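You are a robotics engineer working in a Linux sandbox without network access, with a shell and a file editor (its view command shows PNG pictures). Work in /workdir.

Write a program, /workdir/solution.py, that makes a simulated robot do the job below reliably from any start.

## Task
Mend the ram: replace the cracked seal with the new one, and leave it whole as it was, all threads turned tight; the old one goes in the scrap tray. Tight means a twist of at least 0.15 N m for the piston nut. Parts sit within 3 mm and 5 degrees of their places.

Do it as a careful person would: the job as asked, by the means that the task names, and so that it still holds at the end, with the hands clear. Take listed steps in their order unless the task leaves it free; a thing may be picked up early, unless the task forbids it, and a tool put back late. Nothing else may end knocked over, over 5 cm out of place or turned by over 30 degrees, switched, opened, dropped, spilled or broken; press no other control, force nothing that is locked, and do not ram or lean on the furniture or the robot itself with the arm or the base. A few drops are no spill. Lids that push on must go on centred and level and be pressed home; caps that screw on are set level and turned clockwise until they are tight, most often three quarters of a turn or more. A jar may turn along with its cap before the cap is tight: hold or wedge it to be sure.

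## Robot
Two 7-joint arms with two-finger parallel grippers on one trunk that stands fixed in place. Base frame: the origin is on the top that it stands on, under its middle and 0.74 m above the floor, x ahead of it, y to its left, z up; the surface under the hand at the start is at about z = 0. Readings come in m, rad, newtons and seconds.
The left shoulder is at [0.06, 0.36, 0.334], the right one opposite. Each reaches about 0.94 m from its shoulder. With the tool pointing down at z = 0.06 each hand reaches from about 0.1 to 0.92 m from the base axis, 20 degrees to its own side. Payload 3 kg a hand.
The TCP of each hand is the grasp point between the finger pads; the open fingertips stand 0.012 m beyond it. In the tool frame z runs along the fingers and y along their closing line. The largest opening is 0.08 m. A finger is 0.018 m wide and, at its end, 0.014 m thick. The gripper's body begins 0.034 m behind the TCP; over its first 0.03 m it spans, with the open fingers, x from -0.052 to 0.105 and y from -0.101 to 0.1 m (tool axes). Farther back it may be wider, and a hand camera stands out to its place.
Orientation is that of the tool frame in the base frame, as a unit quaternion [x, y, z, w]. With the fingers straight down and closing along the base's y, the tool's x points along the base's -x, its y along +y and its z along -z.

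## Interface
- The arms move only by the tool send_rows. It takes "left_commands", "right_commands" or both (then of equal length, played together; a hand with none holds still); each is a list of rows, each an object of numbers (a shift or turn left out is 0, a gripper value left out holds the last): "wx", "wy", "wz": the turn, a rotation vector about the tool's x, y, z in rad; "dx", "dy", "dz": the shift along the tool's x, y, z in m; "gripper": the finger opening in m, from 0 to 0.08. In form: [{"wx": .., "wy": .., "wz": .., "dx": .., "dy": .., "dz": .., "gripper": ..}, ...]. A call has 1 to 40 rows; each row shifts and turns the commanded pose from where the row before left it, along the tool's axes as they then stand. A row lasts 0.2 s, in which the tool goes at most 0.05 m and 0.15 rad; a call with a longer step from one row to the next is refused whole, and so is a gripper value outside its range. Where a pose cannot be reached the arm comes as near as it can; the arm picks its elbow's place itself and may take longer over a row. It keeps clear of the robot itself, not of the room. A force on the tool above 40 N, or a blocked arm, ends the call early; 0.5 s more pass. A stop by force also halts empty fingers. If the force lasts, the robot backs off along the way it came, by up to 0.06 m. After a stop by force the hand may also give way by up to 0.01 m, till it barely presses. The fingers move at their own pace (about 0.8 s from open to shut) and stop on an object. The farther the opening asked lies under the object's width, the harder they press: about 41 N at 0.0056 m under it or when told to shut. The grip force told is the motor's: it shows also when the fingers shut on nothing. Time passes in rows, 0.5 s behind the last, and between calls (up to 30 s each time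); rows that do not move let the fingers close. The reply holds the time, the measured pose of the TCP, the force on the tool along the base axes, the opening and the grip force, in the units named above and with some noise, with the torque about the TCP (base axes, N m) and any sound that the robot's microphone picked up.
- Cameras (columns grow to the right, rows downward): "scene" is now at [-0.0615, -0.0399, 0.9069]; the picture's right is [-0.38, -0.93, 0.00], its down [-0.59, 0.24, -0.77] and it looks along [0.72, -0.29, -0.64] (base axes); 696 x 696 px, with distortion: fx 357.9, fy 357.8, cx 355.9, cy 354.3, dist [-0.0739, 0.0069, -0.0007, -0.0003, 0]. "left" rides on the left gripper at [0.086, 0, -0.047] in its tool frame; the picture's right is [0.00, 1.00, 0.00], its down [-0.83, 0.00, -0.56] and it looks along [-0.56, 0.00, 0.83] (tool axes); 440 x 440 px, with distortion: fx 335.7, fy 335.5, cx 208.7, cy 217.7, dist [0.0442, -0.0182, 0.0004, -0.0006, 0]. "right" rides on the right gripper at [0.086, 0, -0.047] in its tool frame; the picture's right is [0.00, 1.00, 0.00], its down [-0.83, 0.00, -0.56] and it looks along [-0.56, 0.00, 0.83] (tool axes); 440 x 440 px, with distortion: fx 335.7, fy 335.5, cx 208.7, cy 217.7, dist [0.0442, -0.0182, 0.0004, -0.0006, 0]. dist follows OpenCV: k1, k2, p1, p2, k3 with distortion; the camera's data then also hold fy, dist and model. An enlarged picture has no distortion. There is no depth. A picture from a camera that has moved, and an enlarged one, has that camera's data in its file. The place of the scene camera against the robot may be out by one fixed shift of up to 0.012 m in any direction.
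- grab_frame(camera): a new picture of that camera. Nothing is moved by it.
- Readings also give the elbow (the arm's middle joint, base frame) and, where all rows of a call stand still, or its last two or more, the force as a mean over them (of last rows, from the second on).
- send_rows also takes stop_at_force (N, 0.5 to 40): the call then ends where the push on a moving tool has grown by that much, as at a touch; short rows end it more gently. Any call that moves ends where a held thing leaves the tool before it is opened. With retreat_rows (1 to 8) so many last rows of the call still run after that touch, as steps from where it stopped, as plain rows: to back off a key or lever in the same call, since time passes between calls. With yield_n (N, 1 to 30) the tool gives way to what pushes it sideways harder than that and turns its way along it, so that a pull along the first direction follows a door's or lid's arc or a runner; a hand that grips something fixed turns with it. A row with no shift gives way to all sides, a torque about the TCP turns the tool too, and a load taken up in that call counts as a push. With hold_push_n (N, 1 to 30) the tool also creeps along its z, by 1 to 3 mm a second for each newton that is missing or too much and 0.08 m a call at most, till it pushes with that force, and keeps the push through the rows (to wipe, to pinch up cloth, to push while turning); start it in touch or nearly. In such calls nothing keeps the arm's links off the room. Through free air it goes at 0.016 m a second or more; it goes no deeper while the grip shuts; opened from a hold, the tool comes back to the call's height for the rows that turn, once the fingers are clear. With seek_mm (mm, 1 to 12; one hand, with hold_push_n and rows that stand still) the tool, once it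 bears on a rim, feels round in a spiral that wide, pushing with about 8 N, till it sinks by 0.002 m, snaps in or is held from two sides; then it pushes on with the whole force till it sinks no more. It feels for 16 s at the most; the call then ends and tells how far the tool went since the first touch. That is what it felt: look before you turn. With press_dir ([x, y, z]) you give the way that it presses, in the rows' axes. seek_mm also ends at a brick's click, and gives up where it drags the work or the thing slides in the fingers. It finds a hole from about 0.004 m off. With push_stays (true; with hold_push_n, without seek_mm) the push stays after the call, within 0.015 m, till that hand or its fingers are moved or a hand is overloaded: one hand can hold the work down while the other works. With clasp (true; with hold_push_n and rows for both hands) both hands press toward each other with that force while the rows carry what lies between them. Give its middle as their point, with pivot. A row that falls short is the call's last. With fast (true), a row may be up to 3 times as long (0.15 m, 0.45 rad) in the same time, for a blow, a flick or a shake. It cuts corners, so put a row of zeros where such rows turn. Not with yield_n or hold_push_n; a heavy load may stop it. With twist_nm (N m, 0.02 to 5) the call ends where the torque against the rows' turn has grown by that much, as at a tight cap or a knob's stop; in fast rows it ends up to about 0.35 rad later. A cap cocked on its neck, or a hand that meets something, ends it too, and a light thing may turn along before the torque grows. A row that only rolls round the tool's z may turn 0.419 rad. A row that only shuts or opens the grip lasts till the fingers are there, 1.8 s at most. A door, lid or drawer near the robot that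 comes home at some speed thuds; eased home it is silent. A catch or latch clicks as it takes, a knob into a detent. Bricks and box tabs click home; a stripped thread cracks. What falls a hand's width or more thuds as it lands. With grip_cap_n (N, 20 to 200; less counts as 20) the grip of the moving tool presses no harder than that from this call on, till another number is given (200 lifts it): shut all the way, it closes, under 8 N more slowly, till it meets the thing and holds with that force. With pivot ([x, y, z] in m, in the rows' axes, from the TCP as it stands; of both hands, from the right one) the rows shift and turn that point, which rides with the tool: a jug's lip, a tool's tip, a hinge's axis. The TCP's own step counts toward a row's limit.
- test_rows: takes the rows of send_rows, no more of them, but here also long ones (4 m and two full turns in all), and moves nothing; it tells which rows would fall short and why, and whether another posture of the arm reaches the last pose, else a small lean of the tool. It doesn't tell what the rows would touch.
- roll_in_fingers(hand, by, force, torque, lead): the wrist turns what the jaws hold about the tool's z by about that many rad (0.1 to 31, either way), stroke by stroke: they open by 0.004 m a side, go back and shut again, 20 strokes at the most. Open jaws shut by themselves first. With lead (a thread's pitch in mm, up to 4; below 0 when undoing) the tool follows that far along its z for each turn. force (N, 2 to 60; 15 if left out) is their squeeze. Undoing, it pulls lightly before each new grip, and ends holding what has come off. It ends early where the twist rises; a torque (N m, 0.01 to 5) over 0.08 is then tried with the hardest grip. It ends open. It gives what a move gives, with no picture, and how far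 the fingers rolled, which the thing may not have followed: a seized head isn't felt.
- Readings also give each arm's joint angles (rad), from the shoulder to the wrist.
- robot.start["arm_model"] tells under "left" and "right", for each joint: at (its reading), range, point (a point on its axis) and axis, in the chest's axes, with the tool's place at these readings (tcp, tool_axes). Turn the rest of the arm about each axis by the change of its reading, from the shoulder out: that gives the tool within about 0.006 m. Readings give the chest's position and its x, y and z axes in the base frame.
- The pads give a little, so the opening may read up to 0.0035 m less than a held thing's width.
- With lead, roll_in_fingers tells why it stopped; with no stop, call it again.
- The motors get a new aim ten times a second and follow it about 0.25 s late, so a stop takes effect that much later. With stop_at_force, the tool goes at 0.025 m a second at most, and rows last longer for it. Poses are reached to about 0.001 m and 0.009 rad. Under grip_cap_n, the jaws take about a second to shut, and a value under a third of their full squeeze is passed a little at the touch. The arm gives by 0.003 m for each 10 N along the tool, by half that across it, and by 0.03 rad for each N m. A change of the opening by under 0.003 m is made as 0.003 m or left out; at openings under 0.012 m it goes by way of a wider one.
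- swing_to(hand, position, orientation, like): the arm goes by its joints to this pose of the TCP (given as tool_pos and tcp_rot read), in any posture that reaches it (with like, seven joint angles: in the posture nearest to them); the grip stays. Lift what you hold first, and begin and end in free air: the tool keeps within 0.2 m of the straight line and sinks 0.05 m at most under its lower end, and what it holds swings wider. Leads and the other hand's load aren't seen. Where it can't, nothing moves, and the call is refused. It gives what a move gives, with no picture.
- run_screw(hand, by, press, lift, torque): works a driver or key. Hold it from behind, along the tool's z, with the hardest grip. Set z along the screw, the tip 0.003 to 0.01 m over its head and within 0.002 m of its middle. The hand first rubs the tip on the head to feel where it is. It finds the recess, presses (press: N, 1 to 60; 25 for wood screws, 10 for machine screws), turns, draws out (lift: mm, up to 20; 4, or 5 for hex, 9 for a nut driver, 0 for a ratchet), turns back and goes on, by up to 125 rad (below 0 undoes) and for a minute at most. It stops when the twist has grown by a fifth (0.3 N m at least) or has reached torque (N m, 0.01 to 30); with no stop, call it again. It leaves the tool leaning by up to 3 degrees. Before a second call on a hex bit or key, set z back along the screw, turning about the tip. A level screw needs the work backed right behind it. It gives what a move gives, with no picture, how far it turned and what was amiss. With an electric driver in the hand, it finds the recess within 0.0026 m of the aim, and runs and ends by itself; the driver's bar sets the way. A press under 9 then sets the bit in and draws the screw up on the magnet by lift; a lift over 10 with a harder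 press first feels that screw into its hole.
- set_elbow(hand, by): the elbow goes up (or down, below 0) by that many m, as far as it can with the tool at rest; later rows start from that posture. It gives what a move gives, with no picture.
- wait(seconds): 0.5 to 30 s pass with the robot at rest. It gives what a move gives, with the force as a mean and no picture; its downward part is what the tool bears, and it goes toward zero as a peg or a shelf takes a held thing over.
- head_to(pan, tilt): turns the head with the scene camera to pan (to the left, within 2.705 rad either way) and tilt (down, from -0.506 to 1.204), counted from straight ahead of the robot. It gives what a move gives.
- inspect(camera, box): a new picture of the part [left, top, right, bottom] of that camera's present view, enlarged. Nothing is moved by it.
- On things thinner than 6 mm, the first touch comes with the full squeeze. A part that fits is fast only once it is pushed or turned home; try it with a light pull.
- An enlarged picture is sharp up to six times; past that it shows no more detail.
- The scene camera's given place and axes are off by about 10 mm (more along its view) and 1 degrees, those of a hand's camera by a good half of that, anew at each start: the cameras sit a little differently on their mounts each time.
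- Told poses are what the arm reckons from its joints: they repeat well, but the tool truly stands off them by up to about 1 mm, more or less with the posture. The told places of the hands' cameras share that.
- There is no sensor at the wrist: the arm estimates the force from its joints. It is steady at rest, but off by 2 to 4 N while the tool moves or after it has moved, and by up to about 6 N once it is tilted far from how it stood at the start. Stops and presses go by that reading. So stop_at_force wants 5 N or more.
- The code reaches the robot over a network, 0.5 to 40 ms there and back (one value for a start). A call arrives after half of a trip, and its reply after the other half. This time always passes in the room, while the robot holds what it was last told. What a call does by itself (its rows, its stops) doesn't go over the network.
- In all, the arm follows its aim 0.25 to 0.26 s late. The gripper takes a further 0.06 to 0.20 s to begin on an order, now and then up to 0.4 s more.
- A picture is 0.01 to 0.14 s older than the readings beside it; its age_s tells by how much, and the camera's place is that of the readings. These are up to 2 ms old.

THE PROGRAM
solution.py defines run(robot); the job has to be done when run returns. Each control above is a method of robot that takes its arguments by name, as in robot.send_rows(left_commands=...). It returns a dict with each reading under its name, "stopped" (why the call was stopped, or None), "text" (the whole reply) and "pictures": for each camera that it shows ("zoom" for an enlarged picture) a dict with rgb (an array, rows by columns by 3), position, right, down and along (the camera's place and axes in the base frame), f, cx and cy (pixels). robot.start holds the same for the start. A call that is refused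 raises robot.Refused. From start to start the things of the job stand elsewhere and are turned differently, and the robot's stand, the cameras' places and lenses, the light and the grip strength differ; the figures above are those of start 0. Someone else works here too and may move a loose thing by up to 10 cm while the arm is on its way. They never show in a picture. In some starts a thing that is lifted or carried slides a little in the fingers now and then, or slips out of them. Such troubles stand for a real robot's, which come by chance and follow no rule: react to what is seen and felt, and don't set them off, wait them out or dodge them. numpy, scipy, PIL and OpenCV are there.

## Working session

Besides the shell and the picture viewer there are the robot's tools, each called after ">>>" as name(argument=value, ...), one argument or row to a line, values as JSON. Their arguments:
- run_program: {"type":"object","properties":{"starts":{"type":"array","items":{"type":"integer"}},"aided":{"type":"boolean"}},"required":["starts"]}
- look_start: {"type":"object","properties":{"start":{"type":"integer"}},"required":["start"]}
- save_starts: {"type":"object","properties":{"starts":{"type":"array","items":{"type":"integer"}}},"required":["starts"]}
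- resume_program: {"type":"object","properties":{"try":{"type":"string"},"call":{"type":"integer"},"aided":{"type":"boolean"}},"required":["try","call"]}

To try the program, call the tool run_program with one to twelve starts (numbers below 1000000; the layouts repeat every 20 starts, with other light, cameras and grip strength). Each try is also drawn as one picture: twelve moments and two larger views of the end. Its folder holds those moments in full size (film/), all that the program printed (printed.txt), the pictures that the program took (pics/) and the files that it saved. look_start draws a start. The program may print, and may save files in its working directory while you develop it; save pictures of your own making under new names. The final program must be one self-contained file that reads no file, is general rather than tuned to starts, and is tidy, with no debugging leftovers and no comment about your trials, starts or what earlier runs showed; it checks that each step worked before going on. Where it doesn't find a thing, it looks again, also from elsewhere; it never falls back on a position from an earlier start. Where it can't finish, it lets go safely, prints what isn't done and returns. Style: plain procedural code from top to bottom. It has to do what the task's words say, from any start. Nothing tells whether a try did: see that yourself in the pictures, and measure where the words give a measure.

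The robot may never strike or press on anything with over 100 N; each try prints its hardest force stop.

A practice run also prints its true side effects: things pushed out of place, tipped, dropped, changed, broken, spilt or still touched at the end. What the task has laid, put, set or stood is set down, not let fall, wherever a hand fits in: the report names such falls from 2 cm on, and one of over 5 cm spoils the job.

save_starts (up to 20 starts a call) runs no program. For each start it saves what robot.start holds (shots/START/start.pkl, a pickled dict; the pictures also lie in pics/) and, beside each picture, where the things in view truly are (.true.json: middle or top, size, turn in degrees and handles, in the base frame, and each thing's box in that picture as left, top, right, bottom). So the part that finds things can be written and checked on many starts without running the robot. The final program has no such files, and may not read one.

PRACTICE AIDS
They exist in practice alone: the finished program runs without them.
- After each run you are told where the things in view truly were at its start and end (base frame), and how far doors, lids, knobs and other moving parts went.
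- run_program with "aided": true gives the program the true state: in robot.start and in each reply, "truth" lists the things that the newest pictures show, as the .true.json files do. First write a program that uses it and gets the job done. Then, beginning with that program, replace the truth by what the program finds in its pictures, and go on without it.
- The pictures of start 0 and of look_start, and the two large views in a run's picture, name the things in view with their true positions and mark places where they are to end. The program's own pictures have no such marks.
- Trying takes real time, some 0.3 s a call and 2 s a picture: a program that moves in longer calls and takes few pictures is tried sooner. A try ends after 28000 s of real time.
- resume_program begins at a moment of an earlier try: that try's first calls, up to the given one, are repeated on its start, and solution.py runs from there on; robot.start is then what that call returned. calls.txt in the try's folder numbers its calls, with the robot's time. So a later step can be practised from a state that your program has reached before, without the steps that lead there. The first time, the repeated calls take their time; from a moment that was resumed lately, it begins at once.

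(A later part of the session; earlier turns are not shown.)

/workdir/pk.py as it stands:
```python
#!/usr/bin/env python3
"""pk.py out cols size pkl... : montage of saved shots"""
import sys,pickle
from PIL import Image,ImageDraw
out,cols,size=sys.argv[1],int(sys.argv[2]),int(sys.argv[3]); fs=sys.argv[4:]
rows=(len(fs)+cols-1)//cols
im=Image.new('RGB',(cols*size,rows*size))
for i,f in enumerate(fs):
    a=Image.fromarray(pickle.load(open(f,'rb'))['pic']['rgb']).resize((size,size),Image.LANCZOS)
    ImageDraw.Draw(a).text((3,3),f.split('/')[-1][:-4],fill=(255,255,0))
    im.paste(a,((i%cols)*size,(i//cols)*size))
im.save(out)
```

View /workdir/v/a.png

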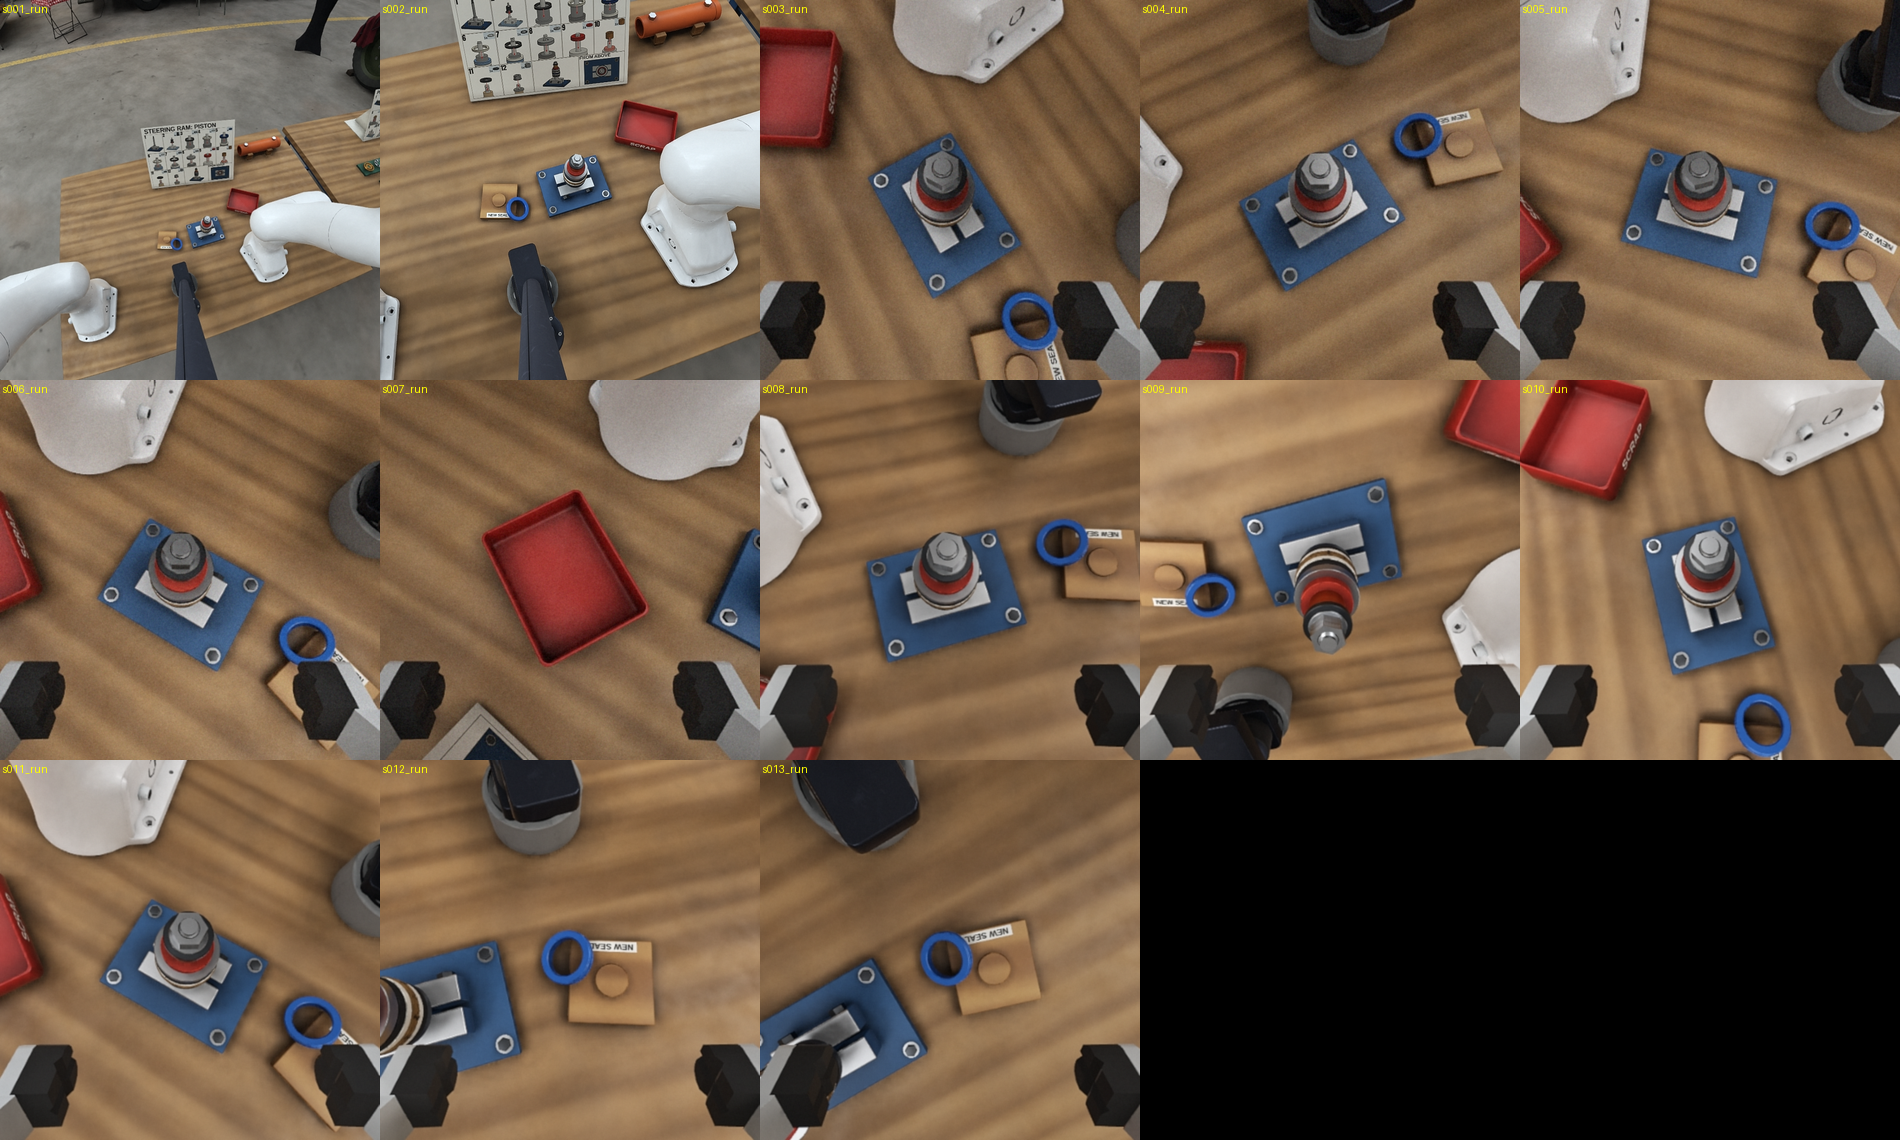

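View /workdir/v/b.png

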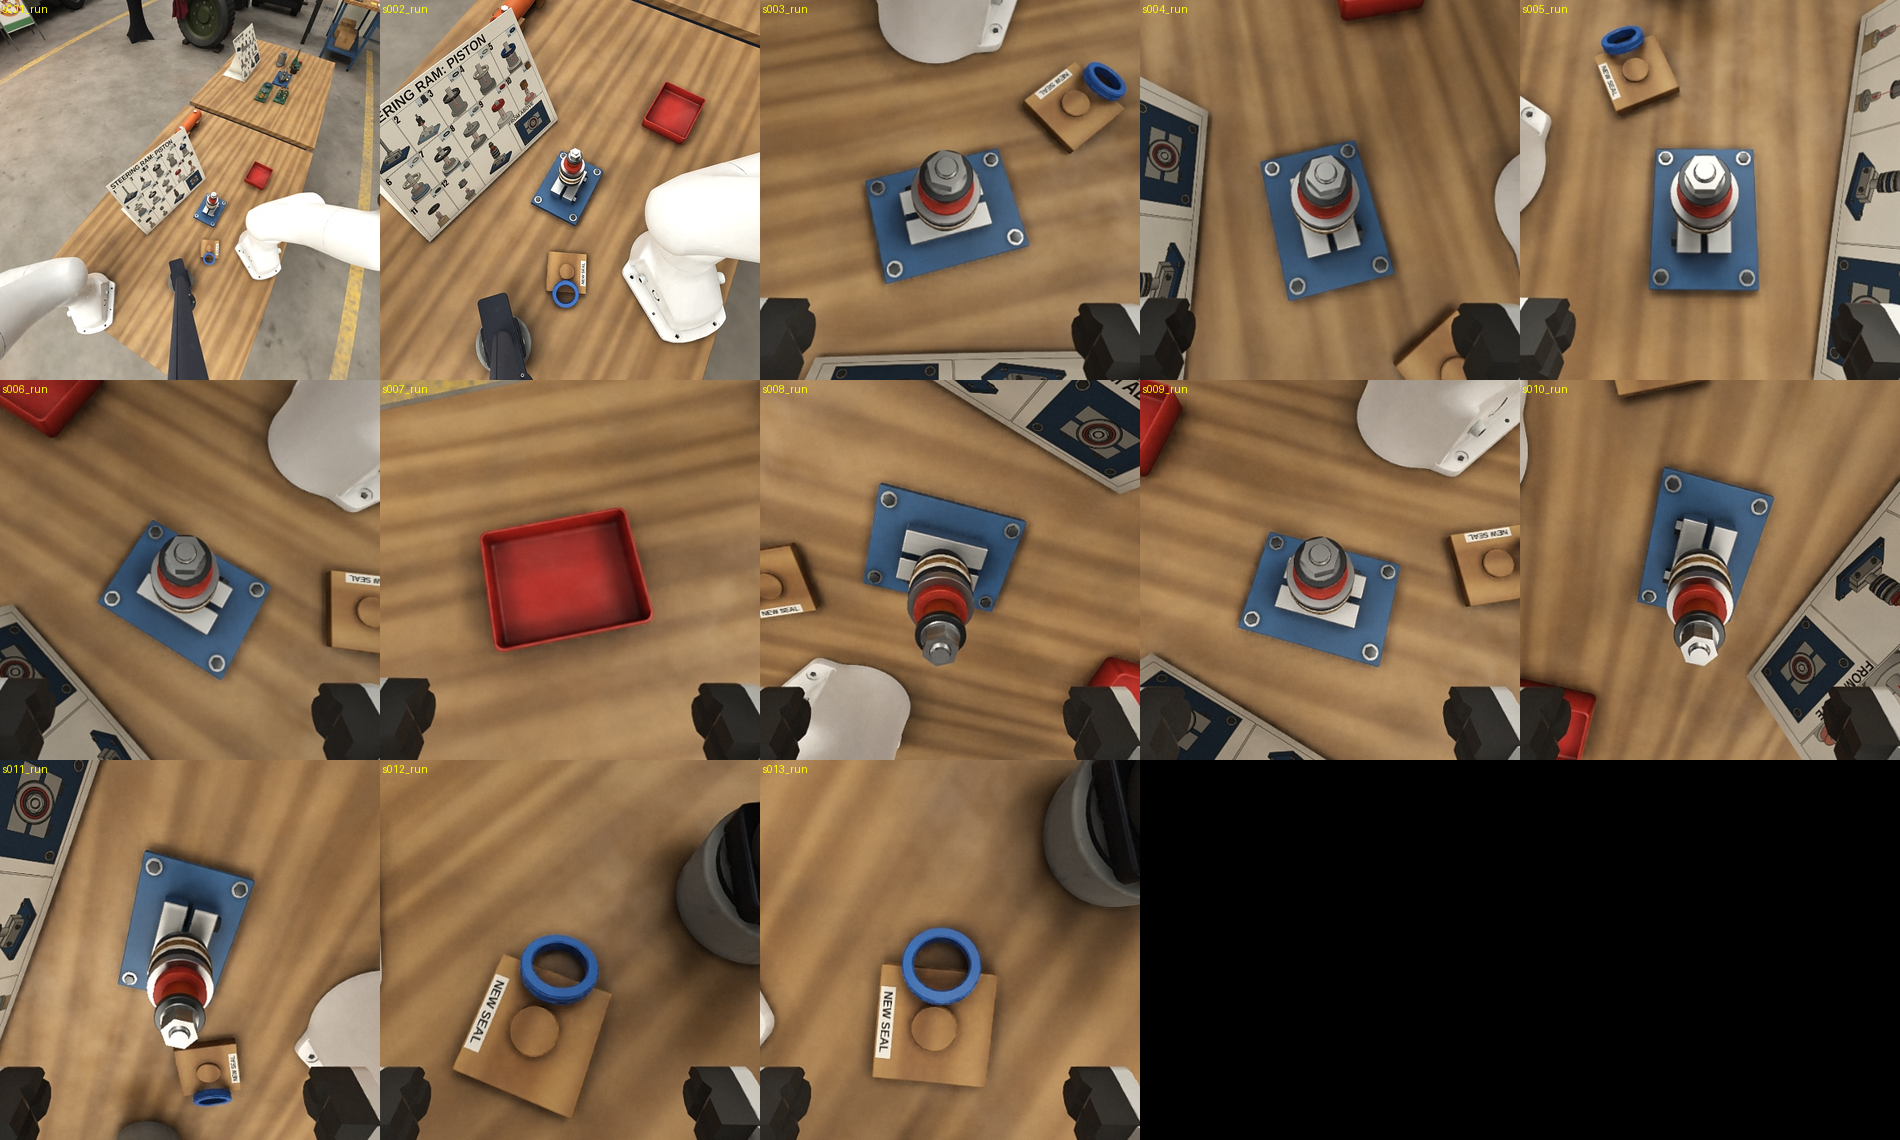

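>>> run_program(
  starts=[1,2,3,5,6,8,9,10,11],
  aided=true,
)

```text
start 1: the program ran to its end; ended at 93 s after 60 calls; force stops 0; side effects: none; picture: runs/015_start1/film.png
truly, at the start (base frame, m): guide ring middle [0.29, -0.2, 0.072], turned -90.0 degrees; new seal middle [0.349, -0.018, 0.013], turned 162.0 degrees; guide ring middle [0.29, -0.2, 0.102], turned -90.0 degrees; piston plate middle [0.29, -0.2, 0.112], turned -90.0 degrees; buffer ring middle [0.29, -0.2, 0.121], turned -90.0 degrees; thick washer middle [0.29, -0.2, 0.148], turned -90.0 degrees; piston nut middle [0.29, -0.2, 0.157], turned -90.0 degrees; cracked seal middle [0.29, -0.2, 0.087], turned -90.0 degrees; ram scrap top [0.345, -0.538, 0.004], turned -103.0 degrees; leaflet middle [0.605, -0.112, 0.133], turned -81.0 degrees; seal block middle [0.295, -0.016, 0.008], turned -76.0 degrees; scrap tray middle [0.345, -0.538, 0.016], turned -103.0 degrees
truly, at the end (base frame, m): piston body middle [0.29, -0.2, 0.083], turned -90.0 degrees; guide ring middle [0.29, -0.2, 0.072], turned -90.0 degrees; backing ring middle [0.29, -0.2, 0.079], turned -90.0 degrees; new seal middle [0.349, -0.018, 0.013], turned 162.0 degrees; backing ring middle [0.29, -0.2, 0.095], turned -90.0 degrees; guide ring middle [0.29, -0.2, 0.102], turned -90.0 degrees; piston plate middle [0.29, -0.2, 0.112], turned -90.0 degrees; buffer ring middle [0.29, -0.2, 0.121], turned -90.0 degrees; cushion sleeve middle [0.29, -0.2, 0.135], turned -90.0 degrees; thick washer middle [0.29, -0.2, 0.148], turned -90.0 degrees; piston nut middle [0.29, -0.2, 0.157], turned -90.0 degrees; cracked seal middle [0.29, -0.2, 0.087], turned -90.0 degrees; ram scrap top [0.345, -0.538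, 0.004], turned -103.0 degrees

start 2: the program ran to its end; ended at 110 s after 60 calls; force stops 0; side effects: none; picture: runs/015_start2/film.png
truly, at the start (base frame, m): guide ring middle [0.29, 0.0, 0.072], turned -90.0 degrees; new seal middle [0.294, 0.126, 0.005], turned 64.0 degrees; backing ring middle [0.29, 0.0, 0.095], turned -90.0 degrees; guide ring middle [0.29, 0.0, 0.102], turned -90.0 degrees; piston plate middle [0.29, 0.0, 0.112], turned -90.0 degrees; buffer ring middle [0.29, 0.0, 0.121], turned -90.0 degrees; cushion sleeve middle [0.29, 0.0, 0.135], turned -90.0 degrees; thick washer middle [0.29, 0.0, 0.148], turned -90.0 degrees; piston nut middle [0.29, 0.0, 0.157], turned -90.0 degrees; cracked seal middle [0.29, 0.0, 0.087], turned -90.0 degrees; ram scrap top [0.282, -0.245, 0.004], turned -78.0 degrees; leaflet middle [0.615, 0.118, 0.133], turned -88.0 degrees
truly, at the end (base frame, m): piston body middle [0.29, 0.0, 0.083], turned -90.0 degrees; guide ring middle [0.29, 0.0, 0.072], turned -90.0 degrees; backing ring middle [0.29, 0.0, 0.079], turned -90.0 degrees; new seal middle [0.294, 0.126, 0.005], turned 64.0 degrees; backing ring middle [0.29, 0.0, 0.095], turned -90.0 degrees; guide ring middle [0.29, 0.0, 0.102], turned -90.0 degrees; piston plate middle [0.29, 0.0, 0.112], turned -90.0 degrees; buffer ring middle [0.29, 0.0, 0.121], turned -90.0 degrees; cushion sleeve middle [0.29, 0.0, 0.135], turned -90.0 degrees; thick washer middle [0.29, 0.0, 0.148], turned -90.0 degrees; piston nut middle [0.29, 0.0, 0.157], turned -90.0 degrees; cracked seal middle [0.29, 0.0, 0.087], turned -90.0 degrees; ram scrap top [0.282, -0.245, 0.004], turned -78.0 degrees; piston middle [0.21, -1.04, 0.036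], turned -90.0 degrees; piston middle [0.21, -1.08, 0.036], turned -90.0 degrees; piston middle [0.25, -1.06, 0.036], turned -90.0 degrees

start 3: the program ran to its end; ended at 91 s after 58 calls; force stops 0; side effects: none; picture: runs/015_start3/film.png
truly, at the start (base frame, m): new seal middle [0.259, 0.074, 0.013], turned 70.0 degrees; guide ring middle [0.29, -0.2, 0.102], turned -90.0 degrees; piston plate middle [0.29, -0.2, 0.112], turned -90.0 degrees; buffer ring middle [0.29, -0.2, 0.121], turned -90.0 degrees; thick washer middle [0.29, -0.2, 0.148], turned -90.0 degrees; piston nut middle [0.29, -0.2, 0.157], turned -90.0 degrees; cracked seal middle [0.29, -0.2, 0.087], turned -90.0 degrees; ram scrap top [0.274, -0.544, 0.004], turned -85.0 degrees; leaflet middle [0.546, -0.072, 0.133], turned -83.0 degrees; scrap tray middle [0.274, -0.544, 0.016], turned -85.0 degrees
truly, at the end (base frame, m): piston body middle [0.29, -0.2, 0.083], turned -90.0 degrees; guide ring middle [0.29, -0.2, 0.072], turned -90.0 degrees; backing ring middle [0.29, -0.2, 0.079], turned -90.0 degrees; new seal middle [0.259, 0.074, 0.013], turned 70.0 degrees; backing ring middle [0.29, -0.2, 0.095], turned -90.0 degrees; guide ring middle [0.29, -0.2, 0.102], turned -90.0 degrees; piston plate middle [0.29, -0.2, 0.112], turned -90.0 degrees; buffer ring middle [0.29, -0.2, 0.121], turned -90.0 degrees; cushion sleeve middle [0.29, -0.2, 0.135], turned -90.0 degrees; thick washer middle [0.29, -0.2, 0.148], turned -90.0 degrees; piston nut middle [0.29, -0.2, 0.157], turned -90.0 degrees; cracked seal middle [0.29, -0.2, 0.087], turned -90.0 degrees; ram scrap top [0.274, -0.544, 0.004], turned -85.0 degrees

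start 5: the program ran to its end; ended at 80 s after 55 calls; force stops 0; side effects: none; picture: runs/015_start5/film.png
truly, at the start (base frame, m): piston body middle [0.29, -0.2, 0.083], turned -90.0 degrees; guide ring middle [0.29, -0.2, 0.072], turned -90.0 degrees; backing ring middle [0.29, -0.2, 0.079], turned -90.0 degrees; new seal middle [0.354, -0.066, 0.005], turned -140.0 degrees; backing ring middle [0.29, -0.2, 0.095], turned -90.0 degrees; guide ring middle [0.29, -0.2, 0.102], turned -90.0 degrees; piston plate middle [0.29, -0.2, 0.112], turned -90.0 degrees; buffer ring middle [0.29, -0.2, 0.121], turned -90.0 degrees; cushion sleeve middle [0.29, -0.2, 0.135], turned -90.0 degrees; thick washer middle [0.29, -0.2, 0.148], turned -90.0 degrees; piston nut middle [0.29, -0.2, 0.157], turned -90.0 degrees; cracked seal middle [0.29, -0.2, 0.087], turned -90.0 degrees; ram scrap top [0.407, -0.482, 0.004], turned -66.0 degrees; leaflet middle [0.59, -0.112, 0.133], turned -85.0 degrees; scrap tray middle [0.407, -0.482, 0.016], turned -66.0 degrees
truly, at the end (base frame, m): piston body middle [0.29, -0.2, 0.083], turned -90.0 degrees; guide ring middle [0.29, -0.2, 0.072], turned -90.0 degrees; backing ring middle [0.29, -0.2, 0.079], turned -90.0 degrees; new seal middle [0.354, -0.066, 0.005], turned -140.0 degrees; backing ring middle [0.29, -0.2, 0.095], turned -90.0 degrees; guide ring middle [0.29, -0.2, 0.102], turned -90.0 degrees; piston plate middle [0.29, -0.2, 0.112], turned -90.0 degrees; buffer ring middle [0.29, -0.2, 0.121], turned -90.0 degrees; cushion sleeve middle [0.29, -0.2, 0.135], turned -90.0 degrees; thick washer middle [0.29, -0.2, 0.148], turned -90.0 degrees; piston nut middle [0.29, -0.2, 0.157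], turned -90.0 degrees; cracked seal middle [0.29, -0.2, 0.087], turned -90.0 degrees; ram scrap top [0.407, -0.482, 0.004], turned -66.0 degrees

start 6: the program ran to its end; ended at 90 s after 55 calls; force stops 0; side effects: none; picture: runs/015_start6/film.png
truly, at the start (base frame, m): piston body middle [0.55, -0.06, 0.083], turned 0.0 degrees; guide ring middle [0.55, -0.06, 0.072], turned 0.0 degrees; new seal middle [0.609, -0.008, 0.015], turned -148.0 degrees; backing ring middle [0.55, -0.06, 0.095], turned 0.0 degrees; guide ring middle [0.55, -0.06, 0.102], turned 0.0 degrees; piston plate middle [0.55, -0.06, 0.112], turned 0.0 degrees; buffer ring middle [0.55, -0.06, 0.121], turned 0.0 degrees; cushion sleeve middle [0.55, -0.06, 0.135], turned 0.0 degrees; thick washer middle [0.55, -0.06, 0.148], turned 0.0 degrees; piston nut middle [0.55, -0.06, 0.157], turned 0.0 degrees; cracked seal middle [0.55, -0.06, 0.087], turned 0.0 degrees; ram scrap top [0.794, -0.205, 0.004], turned -20.0 degrees; leaflet middle [0.562, 0.226, 0.133], turned -18.0 degrees; seal block middle [0.389, -0.22, 0.008], turned -30.0 degrees; scrap tray middle [0.794, -0.205, 0.016], turned -20.0 degrees
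truly, at the end (base frame, m): piston body middle [0.55, -0.06, 0.083], turned 0.0 degrees; guide ring middle [0.55, -0.06, 0.072], turned 0.0 degrees; backing ring middle [0.55, -0.06, 0.079], turned 0.0 degrees; new seal middle [0.609, -0.008, 0.015], turned -148.0 degrees; backing ring middle [0.55, -0.06, 0.095], turned 0.0 degrees; guide ring middle [0.55, -0.06, 0.102], turned 0.0 degrees; piston plate middle [0.55, -0.06, 0.112], turned 0.0 degrees; buffer ring middle [0.55, -0.06, 0.121], turned 0.0 degrees; cushion sleeve middle [0.55, -0.06, 0.135], turned 0.0 degrees; thick washer middle [0.55, -0.06, 0.148], turned 0.0 degrees; piston nut middle [0.55, -0.06, 0.157], turned 0.0 degrees; cracked seal middle [0.55, -0.06, 0.087], turned 0.0 degrees; ram scrap top [0.794, -0.205, 0.004], turned -20.0 degrees

start 8: the program ran to its end; ended at 86 s after 55 calls; force stops 0; side effects: none; picture: runs/015_start8/film.png
truly, at the start (base frame, m): new seal middle [0.298, -0.079, 0.005], turned 129.0 degrees; guide ring middle [0.276, -0.219, 0.102], turned -45.0 degrees; piston plate middle [0.276, -0.219, 0.112], turned -45.0 degrees; buffer ring middle [0.276, -0.219, 0.121], turned -45.0 degrees; thick washer middle [0.276, -0.219, 0.148], turned -45.0 degrees; piston nut middle [0.276, -0.219, 0.157], turned -45.0 degrees; cracked seal middle [0.276, -0.219, 0.087], turned -45.0 degrees; ram scrap top [0.56, -0.454, 0.004], turned -54.0 degrees; leaflet middle [0.48, 0.045, 0.133], turned -38.0 degrees; scrap tray middle [0.56, -0.454, 0.016], turned -54.0 degrees
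truly, at the end (base frame, m): piston body middle [0.276, -0.219, 0.083], turned -45.0 degrees; guide ring middle [0.276, -0.219, 0.072], turned -45.0 degrees; backing ring middle [0.276, -0.219, 0.079], turned -45.0 degrees; new seal middle [0.298, -0.079, 0.005], turned 129.0 degrees; backing ring middle [0.276, -0.219, 0.095], turned -45.0 degrees; guide ring middle [0.276, -0.219, 0.102], turned -45.0 degrees; piston plate middle [0.276, -0.219, 0.112], turned -45.0 degrees; buffer ring middle [0.276, -0.219, 0.121], turned -45.0 degrees; cushion sleeve middle [0.276, -0.219, 0.135], turned -45.0 degrees; thick washer middle [0.276, -0.219, 0.148], turned -45.0 degrees; piston nut middle [0.276, -0.219, 0.157], turned -45.0 degrees; cracked seal middle [0.276, -0.219, 0.087], turned -45.0 degrees; ram scrap top [0.56, -0.454, 0.004], turned -54.0 degrees

start 9: the program ran to its end; ended at 83 s after 55 calls; force stops 0; side effects: none; picture: runs/015_start9/film.png
truly, at the start (base frame, m): piston body middle [0.29, -0.2, 0.083], turned -90.0 degrees; guide ring middle [0.29, -0.2, 0.072], turned -90.0 degrees; new seal middle [0.374, -0.245, 0.005], turned 160.0 degrees; backing ring middle [0.29, -0.2, 0.095], turned -90.0 degrees; guide ring middle [0.29, -0.2, 0.102], turned -90.0 degrees; piston plate middle [0.29, -0.2, 0.112], turned -90.0 degrees; buffer ring middle [0.29, -0.2, 0.121], turned -90.0 degrees; cushion sleeve middle [0.29, -0.2, 0.135], turned -90.0 degrees; thick washer middle [0.29, -0.2, 0.148], turned -90.0 degrees; piston nut middle [0.29, -0.2, 0.157], turned -90.0 degrees; cracked seal middle [0.29, -0.2, 0.087], turned -90.0 degrees; ram scrap top [0.336, -0.391, 0.004], turned -55.0 degrees; scrap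 tray middle [0.336, -0.391, 0.016], turned -55.0 degrees; leaflet middle [0.554, -0.237, 0.133], turned -91.0 degrees
truly, at the end (base frame, m): piston body middle [0.29, -0.2, 0.083], turned -90.0 degrees; guide ring middle [0.29, -0.2, 0.072], turned -90.0 degrees; backing ring middle [0.29, -0.2, 0.079], turned -90.0 degrees; new seal middle [0.374, -0.245, 0.005], turned 160.0 degrees; backing ring middle [0.29, -0.2, 0.095], turned -90.0 degrees; guide ring middle [0.29, -0.2, 0.102], turned -90.0 degrees; piston plate middle [0.29, -0.2, 0.112], turned -90.0 degrees; buffer ring middle [0.29, -0.2, 0.121], turned -90.0 degrees; cushion sleeve middle [0.29, -0.2, 0.135], turned -90.0 degrees; thick washer middle [0.29, -0.2, 0.148], turned -90.0 degrees; piston nut middle [0.29, -0.2, 0.157], turned -90.0 degrees; cracked seal middle [0.29, -0.2, 0.087], turned -90.0 degrees; ram scrap top [0.336, -0.391, 0.004], turned -55.0 degrees

start 10: the program ran to its end; ended at 94 s after 58 calls; force stops 0; side effects: none; picture: runs/015_start10/film.png
truly, at the start (base frame, m): guide ring middle [0.29, -0.2, 0.072], turned -90.0 degrees; new seal middle [0.246, 0.005, 0.014], turned 107.0 degrees; backing ring middle [0.29, -0.2, 0.095], turned -90.0 degrees; guide ring middle [0.29, -0.2, 0.102], turned -90.0 degrees; piston plate middle [0.29, -0.2, 0.112], turned -90.0 degrees; buffer ring middle [0.29, -0.2, 0.121], turned -90.0 degrees; cushion sleeve middle [0.29, -0.2, 0.135], turned -90.0 degrees; thick washer middle [0.29, -0.2, 0.148], turned -90.0 degrees; piston nut middle [0.29, -0.2, 0.157], turned -90.0 degrees; cracked seal middle [0.29, -0.2, 0.087], turned -90.0 degrees; ram scrap top [0.393, -0.555, 0.004], turned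 -119.0 degrees; leaflet middle [0.508, -0.026, 0.133], turned -94.0 degrees; scrap tray middle [0.393, -0.555, 0.016], turned -119.0 degrees; seal block middle [0.283, -0.031, 0.008], turned -103.0 degrees
truly, at the end (base frame, m): piston body middle [0.29, -0.2, 0.083], turned -90.0 degrees; guide ring middle [0.29, -0.2, 0.072], turned -90.0 degrees; backing ring middle [0.29, -0.2, 0.079], turned -90.0 degrees; new seal middle [0.246, 0.005, 0.014], turned 107.0 degrees; backing ring middle [0.29, -0.2, 0.095], turned -90.0 degrees; guide ring middle [0.29, -0.2, 0.102], turned -90.0 degrees; piston plate middle [0.29, -0.2, 0.112], turned -90.0 degrees; buffer ring middle [0.29, -0.2, 0.121], turned -90.0 degrees; cushion sleeve middle [0.29, -0.2, 0.135], turned -90.0 degrees; thick washer middle [0.29, -0.2, 0.148], turned -90.0 degrees; piston nut middle [0.29, -0.2, 0.157], turned -90.0 degrees; cracked seal middle [0.29, -0.2, 0.087], turned -90.0 degrees; ram scrap top [0.393, -0.555, 0.004], turned -119.0 degrees

start 11: the program ran to its end; ended at 92 s after 56 calls; force stops 0; side effects: none; picture: runs/015_start11/film.png
truly, at the start (base frame, m): piston body middle [0.276, -0.148, 0.083], turned -45.0 degrees; guide ring middle [0.276, -0.148, 0.072], turned -45.0 degrees; backing ring middle [0.276, -0.148, 0.079], turned -45.0 degrees; new seal middle [0.131, -0.006, 0.015], turned 128.0 degrees; backing ring middle [0.276, -0.148, 0.095], turned -45.0 degrees; guide ring middle [0.276, -0.148, 0.102], turned -45.0 degrees; piston plate middle [0.276, -0.148, 0.112], turned -45.0 degrees; buffer ring middle [0.276, -0.148, 0.121], turned -45.0 degrees; cushion sleeve middle [0.276, -0.148, 0.135], turned -45.0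 degrees; thick washer middle [0.276, -0.148, 0.148], turned -45.0 degrees; piston nut middle [0.276, -0.148, 0.157], turned -45.0 degrees; cracked seal middle [0.276, -0.148, 0.087], turned -45.0 degrees; ram scrap top [0.434, -0.341, 0.004], turned -15.0 degrees; leaflet middle [0.433, 0.038, 0.133], turned -26.0 degrees; scrap tray middle [0.434, -0.341, 0.016], turned -15.0 degrees
truly, at the end (base frame, m): piston body middle [0.276, -0.148, 0.083], turned -45.0 degrees; guide ring middle [0.276, -0.148, 0.072], turned -45.0 degrees; backing ring middle [0.276, -0.148, 0.079], turned -45.0 degrees; new seal middle [0.131, -0.006, 0.015], turned 128.0 degrees; backing ring middle [0.276, -0.148, 0.095], turned -45.0 degrees; guide ring middle [0.276, -0.148, 0.102], turned -45.0 degrees; piston plate middle [0.276, -0.148, 0.112], turned -45.0 degrees; buffer ring middle [0.276, -0.148, 0.121], turned -45.0 degrees; cushion sleeve middle [0.276, -0.148, 0.135], turned -45.0 degrees; thick washer middle [0.276, -0.148, 0.148], turned -45.0 degrees; piston nut middle [0.276, -0.148, 0.157], turned -45.0 degrees; cracked seal middle [0.276, -0.148, 0.087], turned -45.0 degrees; ram scrap top [0.434, -0.341, 0.004], turned -15.0 degrees
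```

>>> run_program(
  starts=[12,13,14,15,16,17,18,19],
  aided=true,
)

```text
start 12: the program ran to its end; ended at 103 s after 58 calls; force stops 0; side effects: none; picture: runs/016_start12/film.png
truly, at the start (base frame, m): piston body middle [0.55, -0.06, 0.083], turned 0.0 degrees; guide ring middle [0.55, -0.06, 0.072], turned 0.0 degrees; backing ring middle [0.55, -0.06, 0.079], turned 0.0 degrees; new seal middle [0.558, -0.199, 0.005], turned 169.0 degrees; backing ring middle [0.55, -0.06, 0.095], turned 0.0 degrees; guide ring middle [0.55, -0.06, 0.102], turned 0.0 degrees; piston plate middle [0.55, -0.06, 0.112], turned 0.0 degrees; buffer ring middle [0.55, -0.06, 0.121], turned 0.0 degrees; cushion sleeve middle [0.55, -0.06, 0.135], turned 0.0 degrees; thick washer middle [0.55, -0.06, 0.148], turned 0.0 degrees; piston nut middle [0.55, -0.06, 0.157], turned 0.0 degrees; cracked seal middle [0.55, -0.06, 0.087], turned 0.0 degrees; ram scrap top [0.878, -0.137, 0.004], turned 0.0 degrees; leaflet middle [0.424, 0.242, 0.133], turned 17.0 degrees
truly, at the end (base frame, m): piston body middle [0.55, -0.06, 0.083], turned 0.0 degrees; guide ring middle [0.55, -0.06, 0.072], turned 0.0 degrees; backing ring middle [0.55, -0.06, 0.079], turned 0.0 degrees; new seal middle [0.558, -0.199, 0.005], turned 169.0 degrees; backing ring middle [0.55, -0.06, 0.095], turned 0.0 degrees; guide ring middle [0.55, -0.06, 0.102], turned 0.0 degrees; piston plate middle [0.55, -0.06, 0.112], turned 0.0 degrees; buffer ring middle [0.55, -0.06, 0.121], turned 0.0 degrees; cushion sleeve middle [0.55, -0.06, 0.135], turned 0.0 degrees; thick washer middle [0.55, -0.06, 0.148], turned 0.0 degrees; piston nut middle [0.55, -0.06, 0.157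], turned 0.0 degrees; cracked seal middle [0.55, -0.06, 0.087], turned 0.0 degrees; ram scrap top [0.878, -0.137, 0.004], turned 0.0 degrees

start 13: the program ran to its end; ended at 103 s after 58 calls; force stops 0; side effects: none; picture: runs/016_start13/film.png
truly, at the start (base frame, m): piston body middle [0.55, -0.06, 0.083], turned 0.0 degrees; guide ring middle [0.55, -0.06, 0.072], turned 0.0 degrees; backing ring middle [0.55, -0.06, 0.079], turned 0.0 degrees; new seal middle [0.467, -0.046, 0.014], turned -32.0 degrees; backing ring middle [0.55, -0.06, 0.095], turned 0.0 degrees; guide ring middle [0.55, -0.06, 0.102], turned 0.0 degrees; piston plate middle [0.55, -0.06, 0.112], turned 0.0 degrees; buffer ring middle [0.55, -0.06, 0.121], turned 0.0 degrees; cushion sleeve middle [0.55, -0.06, 0.135], turned 0.0 degrees; thick washer middle [0.55, -0.06, 0.148], turned 0.0 degrees; piston nut middle [0.55, -0.06, 0.157], turned 0.0 degrees; cracked seal middle [0.55, -0.06, 0.087], turned 0.0 degrees; ram scrap top [0.765, -0.039, 0.004], turned 39.0 degrees; leaflet middle [0.393, 0.273, 0.133], turned 0.0 degrees; seal block middle [0.302, 0.046, 0.008], turned 27.0 degrees
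truly, at the end (base frame, m): piston body middle [0.55, -0.06, 0.083], turned 0.0 degrees; guide ring middle [0.55, -0.06, 0.072], turned 0.0 degrees; backing ring middle [0.55, -0.06, 0.079], turned 0.0 degrees; new seal middle [0.467, -0.046, 0.014], turned -32.0 degrees; backing ring middle [0.55, -0.06, 0.095], turned 0.0 degrees; guide ring middle [0.55, -0.06, 0.102], turned 0.0 degrees; piston plate middle [0.55, -0.06, 0.112], turned 0.0 degrees; buffer ring middle [0.55, -0.06, 0.121], turned 0.0 degrees; cushion sleeve middle [0.55, -0.06, 0.135], turned 0.0 degrees; thick washer middle [0.55, -0.06, 0.148], turned 0.0 degrees; piston nut middle [0.55, -0.06, 0.157], turned 0.0 degrees; cracked seal middle [0.55, -0.06, 0.087], turned 0.0 degrees; ram scrap top [0.765, -0.039, 0.004], turned 39.0 degrees

start 14: the program ran to its end; ended at 94 s after 56 calls; force stops 0; side effects: none; picture: runs/016_start14/film.png
truly, at the start (base frame, m): new seal middle [0.077, -0.1, 0.014], turned -2.0 degrees; guide ring middle [0.276, -0.148, 0.102], turned -45.0 degrees; piston plate middle [0.276, -0.148, 0.112], turned -45.0 degrees; buffer ring middle [0.276, -0.148, 0.121], turned -45.0 degrees; cushion sleeve middle [0.276, -0.148, 0.135], turned -45.0 degrees; thick washer middle [0.276, -0.148, 0.148], turned -45.0 degrees; piston nut middle [0.276, -0.148, 0.157], turned -45.0 degrees; cracked seal middle [0.276, -0.148, 0.087], turned -45.0 degrees; ram scrap top [0.499, -0.397, 0.004], turned -52.0 degrees; leaflet middle [0.385, 0.148, 0.133], turned -37.0 degrees; scrap tray middle [0.499, -0.397, 0.016], turned -52.0 degrees
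truly, at the end (base frame, m): piston body middle [0.276, -0.148, 0.083], turned -45.0 degrees; guide ring middle [0.276, -0.148, 0.072], turned -45.0 degrees; backing ring middle [0.276, -0.148, 0.079], turned -45.0 degrees; new seal middle [0.077, -0.1, 0.014], turned -2.0 degrees; backing ring middle [0.276, -0.148, 0.095], turned -45.0 degrees; guide ring middle [0.276, -0.148, 0.102], turned -45.0 degrees; piston plate middle [0.276, -0.148, 0.112], turned -45.0 degrees; buffer ring middle [0.276, -0.148, 0.121], turned -45.0 degrees; cushion sleeve middle [0.276, -0.148, 0.135], turned -45.0 degrees; thick washer middle [0.276, -0.148, 0.148], turned -45.0 degrees; piston nut middle [0.276, -0.148, 0.157], turned -45.0 degrees; cracked seal middle [0.276, -0.148, 0.087], turned -45.0 degrees; ram scrap top [0.499, -0.397, 0.004], turned -52.0 degrees

start 15: the program ran to its end; ended at 88 s after 55 calls; force stops 0; side effects: none; picture: runs/016_start15/film.png
truly, at the start (base frame, m): piston body middle [0.55, -0.06, 0.083], turned 0.0 degrees; guide ring middle [0.55, -0.06, 0.072], turned 0.0 degrees; backing ring middle [0.55, -0.06, 0.079], turned 0.0 degrees; new seal middle [0.447, -0.028, 0.005], turned 3.0 degrees; backing ring middle [0.55, -0.06, 0.095], turned 0.0 degrees; guide ring middle [0.55, -0.06, 0.102], turned 0.0 degrees; piston plate middle [0.55, -0.06, 0.112], turned 0.0 degrees; buffer ring middle [0.55, -0.06, 0.121], turned 0.0 degrees; cushion sleeve middle [0.55, -0.06, 0.135], turned 0.0 degrees; thick washer middle [0.55, -0.06, 0.148], turned 0.0 degrees; piston nut middle [0.55, -0.06, 0.157], turned 0.0 degrees; cracked seal middle [0.55, -0.06, 0.087], turned 0.0 degrees; ram scrap top [0.823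, -0.002, 0.004], turned -29.0 degrees; leaflet middle [0.475, 0.172, 0.133], turned 10.0 degrees
truly, at the end (base frame, m): piston body middle [0.55, -0.06, 0.083], turned 0.0 degrees; guide ring middle [0.55, -0.06, 0.072], turned 0.0 degrees; backing ring middle [0.55, -0.06, 0.079], turned 0.0 degrees; new seal middle [0.447, -0.028, 0.005], turned 3.0 degrees; backing ring middle [0.55, -0.06, 0.095], turned 0.0 degrees; guide ring middle [0.55, -0.06, 0.102], turned 0.0 degrees; piston plate middle [0.55, -0.06, 0.112], turned 0.0 degrees; buffer ring middle [0.55, -0.06, 0.121], turned 0.0 degrees; cushion sleeve middle [0.55, -0.06, 0.135], turned 0.0 degrees; thick washer middle [0.55, -0.06, 0.148], turned 0.0 degrees; piston nut middle [0.55, -0.06, 0.157], turned 0.0 degrees; cracked seal middle [0.55, -0.06, 0.087], turned 0.0 degrees; ram scrap top [0.823, -0.002, 0.004], turned -29.0 degrees

start 16: the program ran to its end; ended at 92 s after 56 calls; force stops 0; side effects: none; picture: runs/016_start16/film.png
truly, at the start (base frame, m): piston body middle [0.276, -0.148, 0.083], turned -45.0 degrees; guide ring middle [0.276, -0.148, 0.072], turned -45.0 degrees; new seal middle [0.171, 0.009, 0.013], turned -69.0 degrees; backing ring middle [0.276, -0.148, 0.095], turned -45.0 degrees; guide ring middle [0.276, -0.148, 0.102], turned -45.0 degrees; piston plate middle [0.276, -0.148, 0.112], turned -45.0 degrees; buffer ring middle [0.276, -0.148, 0.121], turned -45.0 degrees; cushion sleeve middle [0.276, -0.148, 0.135], turned -45.0 degrees; thick washer middle [0.276, -0.148, 0.148], turned -45.0 degrees; piston nut middle [0.276, -0.148, 0.157], turned -45.0 degrees; cracked seal middle [0.276, -0.148, 0.087], turned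 -45.0 degrees; ram scrap top [0.357, -0.368, 0.004], turned -48.0 degrees; leaflet middle [0.4, 0.089, 0.133], turned -32.0 degrees; scrap tray middle [0.357, -0.368, 0.016], turned -48.0 degrees
truly, at the end (base frame, m): piston body middle [0.276, -0.148, 0.083], turned -45.0 degrees; guide ring middle [0.276, -0.148, 0.072], turned -45.0 degrees; backing ring middle [0.276, -0.148, 0.079], turned -45.0 degrees; new seal middle [0.171, 0.009, 0.013], turned -69.0 degrees; backing ring middle [0.276, -0.148, 0.095], turned -45.0 degrees; guide ring middle [0.276, -0.148, 0.102], turned -45.0 degrees; piston plate middle [0.276, -0.148, 0.112], turned -45.0 degrees; buffer ring middle [0.276, -0.148, 0.121], turned -45.0 degrees; cushion sleeve middle [0.276, -0.148, 0.135], turned -45.0 degrees; thick washer middle [0.276, -0.148, 0.148], turned -45.0 degrees; piston nut middle [0.276, -0.148, 0.157], turned -45.0 degrees; cracked seal middle [0.276, -0.148, 0.087], turned -45.0 degrees; ram scrap top [0.357, -0.368, 0.004], turned -48.0 degrees

start 17: the program ran to its end; ended at 86 s after 55 calls; force stops 0; side effects: none; picture: runs/016_start17/film.png
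truly, at the start (base frame, m): new seal middle [0.154, -0.076, 0.013], turned -59.0 degrees; guide ring middle [0.276, -0.219, 0.102], turned -45.0 degrees; piston plate middle [0.276, -0.219, 0.112], turned -45.0 degrees; buffer ring middle [0.276, -0.219, 0.121], turned -45.0 degrees; thick washer middle [0.276, -0.219, 0.148], turned -45.0 degrees; piston nut middle [0.276, -0.219, 0.157], turned -45.0 degrees; cracked seal middle [0.276, -0.219, 0.087], turned -45.0 degrees; ram scrap top [0.355, -0.476, 0.004], turned -12.0 degrees; leaflet middle [0.425, -0.005, 0.133], turned -29.0 degrees; scrap tray middle [0.355, -0.476, 0.016], turned -12.0 degrees
truly, at the end (base frame, m): piston body middle [0.276, -0.219, 0.083], turned -45.0 degrees; guide ring middle [0.276, -0.219, 0.072], turned -45.0 degrees; backing ring middle [0.276, -0.219, 0.079], turned -45.0 degrees; new seal middle [0.154, -0.076, 0.013], turned -59.0 degrees; backing ring middle [0.276, -0.219, 0.095], turned -45.0 degrees; guide ring middle [0.276, -0.219, 0.102], turned -45.0 degrees; piston plate middle [0.276, -0.219, 0.112], turned -45.0 degrees; buffer ring middle [0.276, -0.219, 0.121], turned -45.0 degrees; cushion sleeve middle [0.276, -0.219, 0.135], turned -45.0 degrees; thick washer middle [0.276, -0.219, 0.148], turned -45.0 degrees; piston nut middle [0.276, -0.219, 0.157], turned -45.0 degrees; cracked seal middle [0.276, -0.219, 0.087], turned -45.0 degrees; ram scrap top [0.355, -0.476, 0.004], turned -12.0 degrees

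start 18: the program ran to its end; ended at 110 s after 59 calls; force stops 0; side effects: none; picture: runs/016_start18/film.png
truly, at the start (base frame, m): guide ring middle [0.29, 0.1, 0.072], turned -90.0 degrees; new seal middle [0.397, 0.284, 0.012], turned 90.0 degrees; backing ring middle [0.29, 0.1, 0.095], turned -90.0 degrees; guide ring middle [0.29, 0.1, 0.102], turned -90.0 degrees; piston plate middle [0.29, 0.1, 0.112], turned -90.0 degrees; buffer ring middle [0.29, 0.1, 0.121], turned -90.0 degrees; cushion sleeve middle [0.29, 0.1, 0.135], turned -90.0 degrees; thick washer middle [0.29, 0.1, 0.148], turned -90.0 degrees; piston nut middle [0.29, 0.1, 0.157], turned -90.0 degrees; cracked seal middle [0.29, 0.1, 0.087], turned -90.0 degrees; ram scrap top [0.173, -0.146, 0.004], turned -70.0 degrees; leaflet middle [0.606, 0.061, 0.133], turned -89.0 degrees
truly, at the end (base frame, m): piston body middle [0.29, 0.1, 0.083], turned -90.0 degrees; guide ring middle [0.29, 0.1, 0.072], turned -90.0 degrees; backing ring middle [0.29, 0.1, 0.079], turned -90.0 degrees; new seal middle [0.397, 0.284, 0.012], turned 90.0 degrees; backing ring middle [0.29, 0.1, 0.095], turned -90.0 degrees; guide ring middle [0.29, 0.1, 0.102], turned -90.0 degrees; piston plate middle [0.29, 0.1, 0.112], turned -90.0 degrees; buffer ring middle [0.29, 0.1, 0.121], turned -90.0 degrees; cushion sleeve middle [0.29, 0.1, 0.135], turned -90.0 degrees; thick washer middle [0.29, 0.1, 0.148], turned -90.0 degrees; piston nut middle [0.29, 0.1, 0.157], turned -90.0 degrees; cracked seal middle [0.29, 0.1, 0.087], turned -90.0 degrees; ram scrap top [0.173, -0.146, 0.004], turned -70.0 degrees; piston middle [0.21, -0.94, 0.036], turned -90.0 degrees; piston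 middle [0.21, -0.98, 0.036], turned -90.0 degrees; piston middle [0.25, -0.96, 0.036], turned -90.0 degrees

start 19: the program ran to its end; ended at 89 s after 55 calls; force stops 0; side effects: none; picture: runs/016_start19/film.png
truly, at the start (base frame, m): piston body middle [0.55, -0.06, 0.083], turned 0.0 degrees; guide ring middle [0.55, -0.06, 0.072], turned 0.0 degrees; backing ring middle [0.55, -0.06, 0.079], turned 0.0 degrees; new seal middle [0.474, 0.031, 0.005], turned 92.0 degrees; backing ring middle [0.55, -0.06, 0.095], turned 0.0 degrees; guide ring middle [0.55, -0.06, 0.102], turned 0.0 degrees; piston plate middle [0.55, -0.06, 0.112], turned 0.0 degrees; buffer ring middle [0.55, -0.06, 0.121], turned 0.0 degrees; cushion sleeve middle [0.55, -0.06, 0.135], turned 0.0 degrees; thick washer middle [0.55, -0.06, 0.148], turned 0.0 degrees; piston nut middle [0.55, -0.06, 0.157], turned 0.0 degrees; cracked seal middle [0.55, -0.06, 0.087], turned 0.0 degrees; ram scrap top [0.814, -0.135, 0.004], turned -35.0 degrees; leaflet middle [0.394, 0.204, 0.133], turned 1.0 degrees
truly, at the end (base frame, m): piston body middle [0.55, -0.06, 0.083], turned 0.0 degrees; guide ring middle [0.55, -0.06, 0.072], turned 0.0 degrees; backing ring middle [0.55, -0.06, 0.079], turned 0.0 degrees; new seal middle [0.474, 0.031, 0.005], turned 92.0 degrees; backing ring middle [0.55, -0.06, 0.095], turned 0.0 degrees; guide ring middle [0.55, -0.06, 0.102], turned 0.0 degrees; piston plate middle [0.55, -0.06, 0.112], turned 0.0 degrees; buffer ring middle [0.55, -0.06, 0.121], turned 0.0 degrees; cushion sleeve middle [0.55, -0.06, 0.135], turned 0.0 degrees; thick washer middle [0.55, -0.06, 0.148], turned 0.0 degrees; piston nut middle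 [0.55, -0.06, 0.157], turned 0.0 degrees; cracked seal middle [0.55, -0.06, 0.087], turned 0.0 degrees; ram scrap top [0.814, -0.135, 0.004], turned -35.0 degrees
```

```bash
cd /workdir && mkdir -p ds && for i in $(seq 0 19); do ln -sfn ../$(ls -d runs/01[456]_start$i) ds/$i; done; grep -h "False\|#\|REFUSED" ds/*/log.txt | cut -c1-200 | head -30; python pk.py v/a.png 5 400 $(for i in $(seq 0 19); do echo ds/$i/s001_run.pkl; done)
```

```text
[  68.7] REFUSED swing_to it found no way there; nothing moved
[  68.7]   swing left -> False [ 0.3214 -0.2183  0.3507] [ 0.709  0.195  0.496  1.833 -0.232  1.009 -2.367] 0s
[  90.2]    #54 send_rows: left hand out of reach, approached as far as the arm can: row 3 (row 3: the arm would meet the other arm; short by 0.011 m and 0.0 rad)
```

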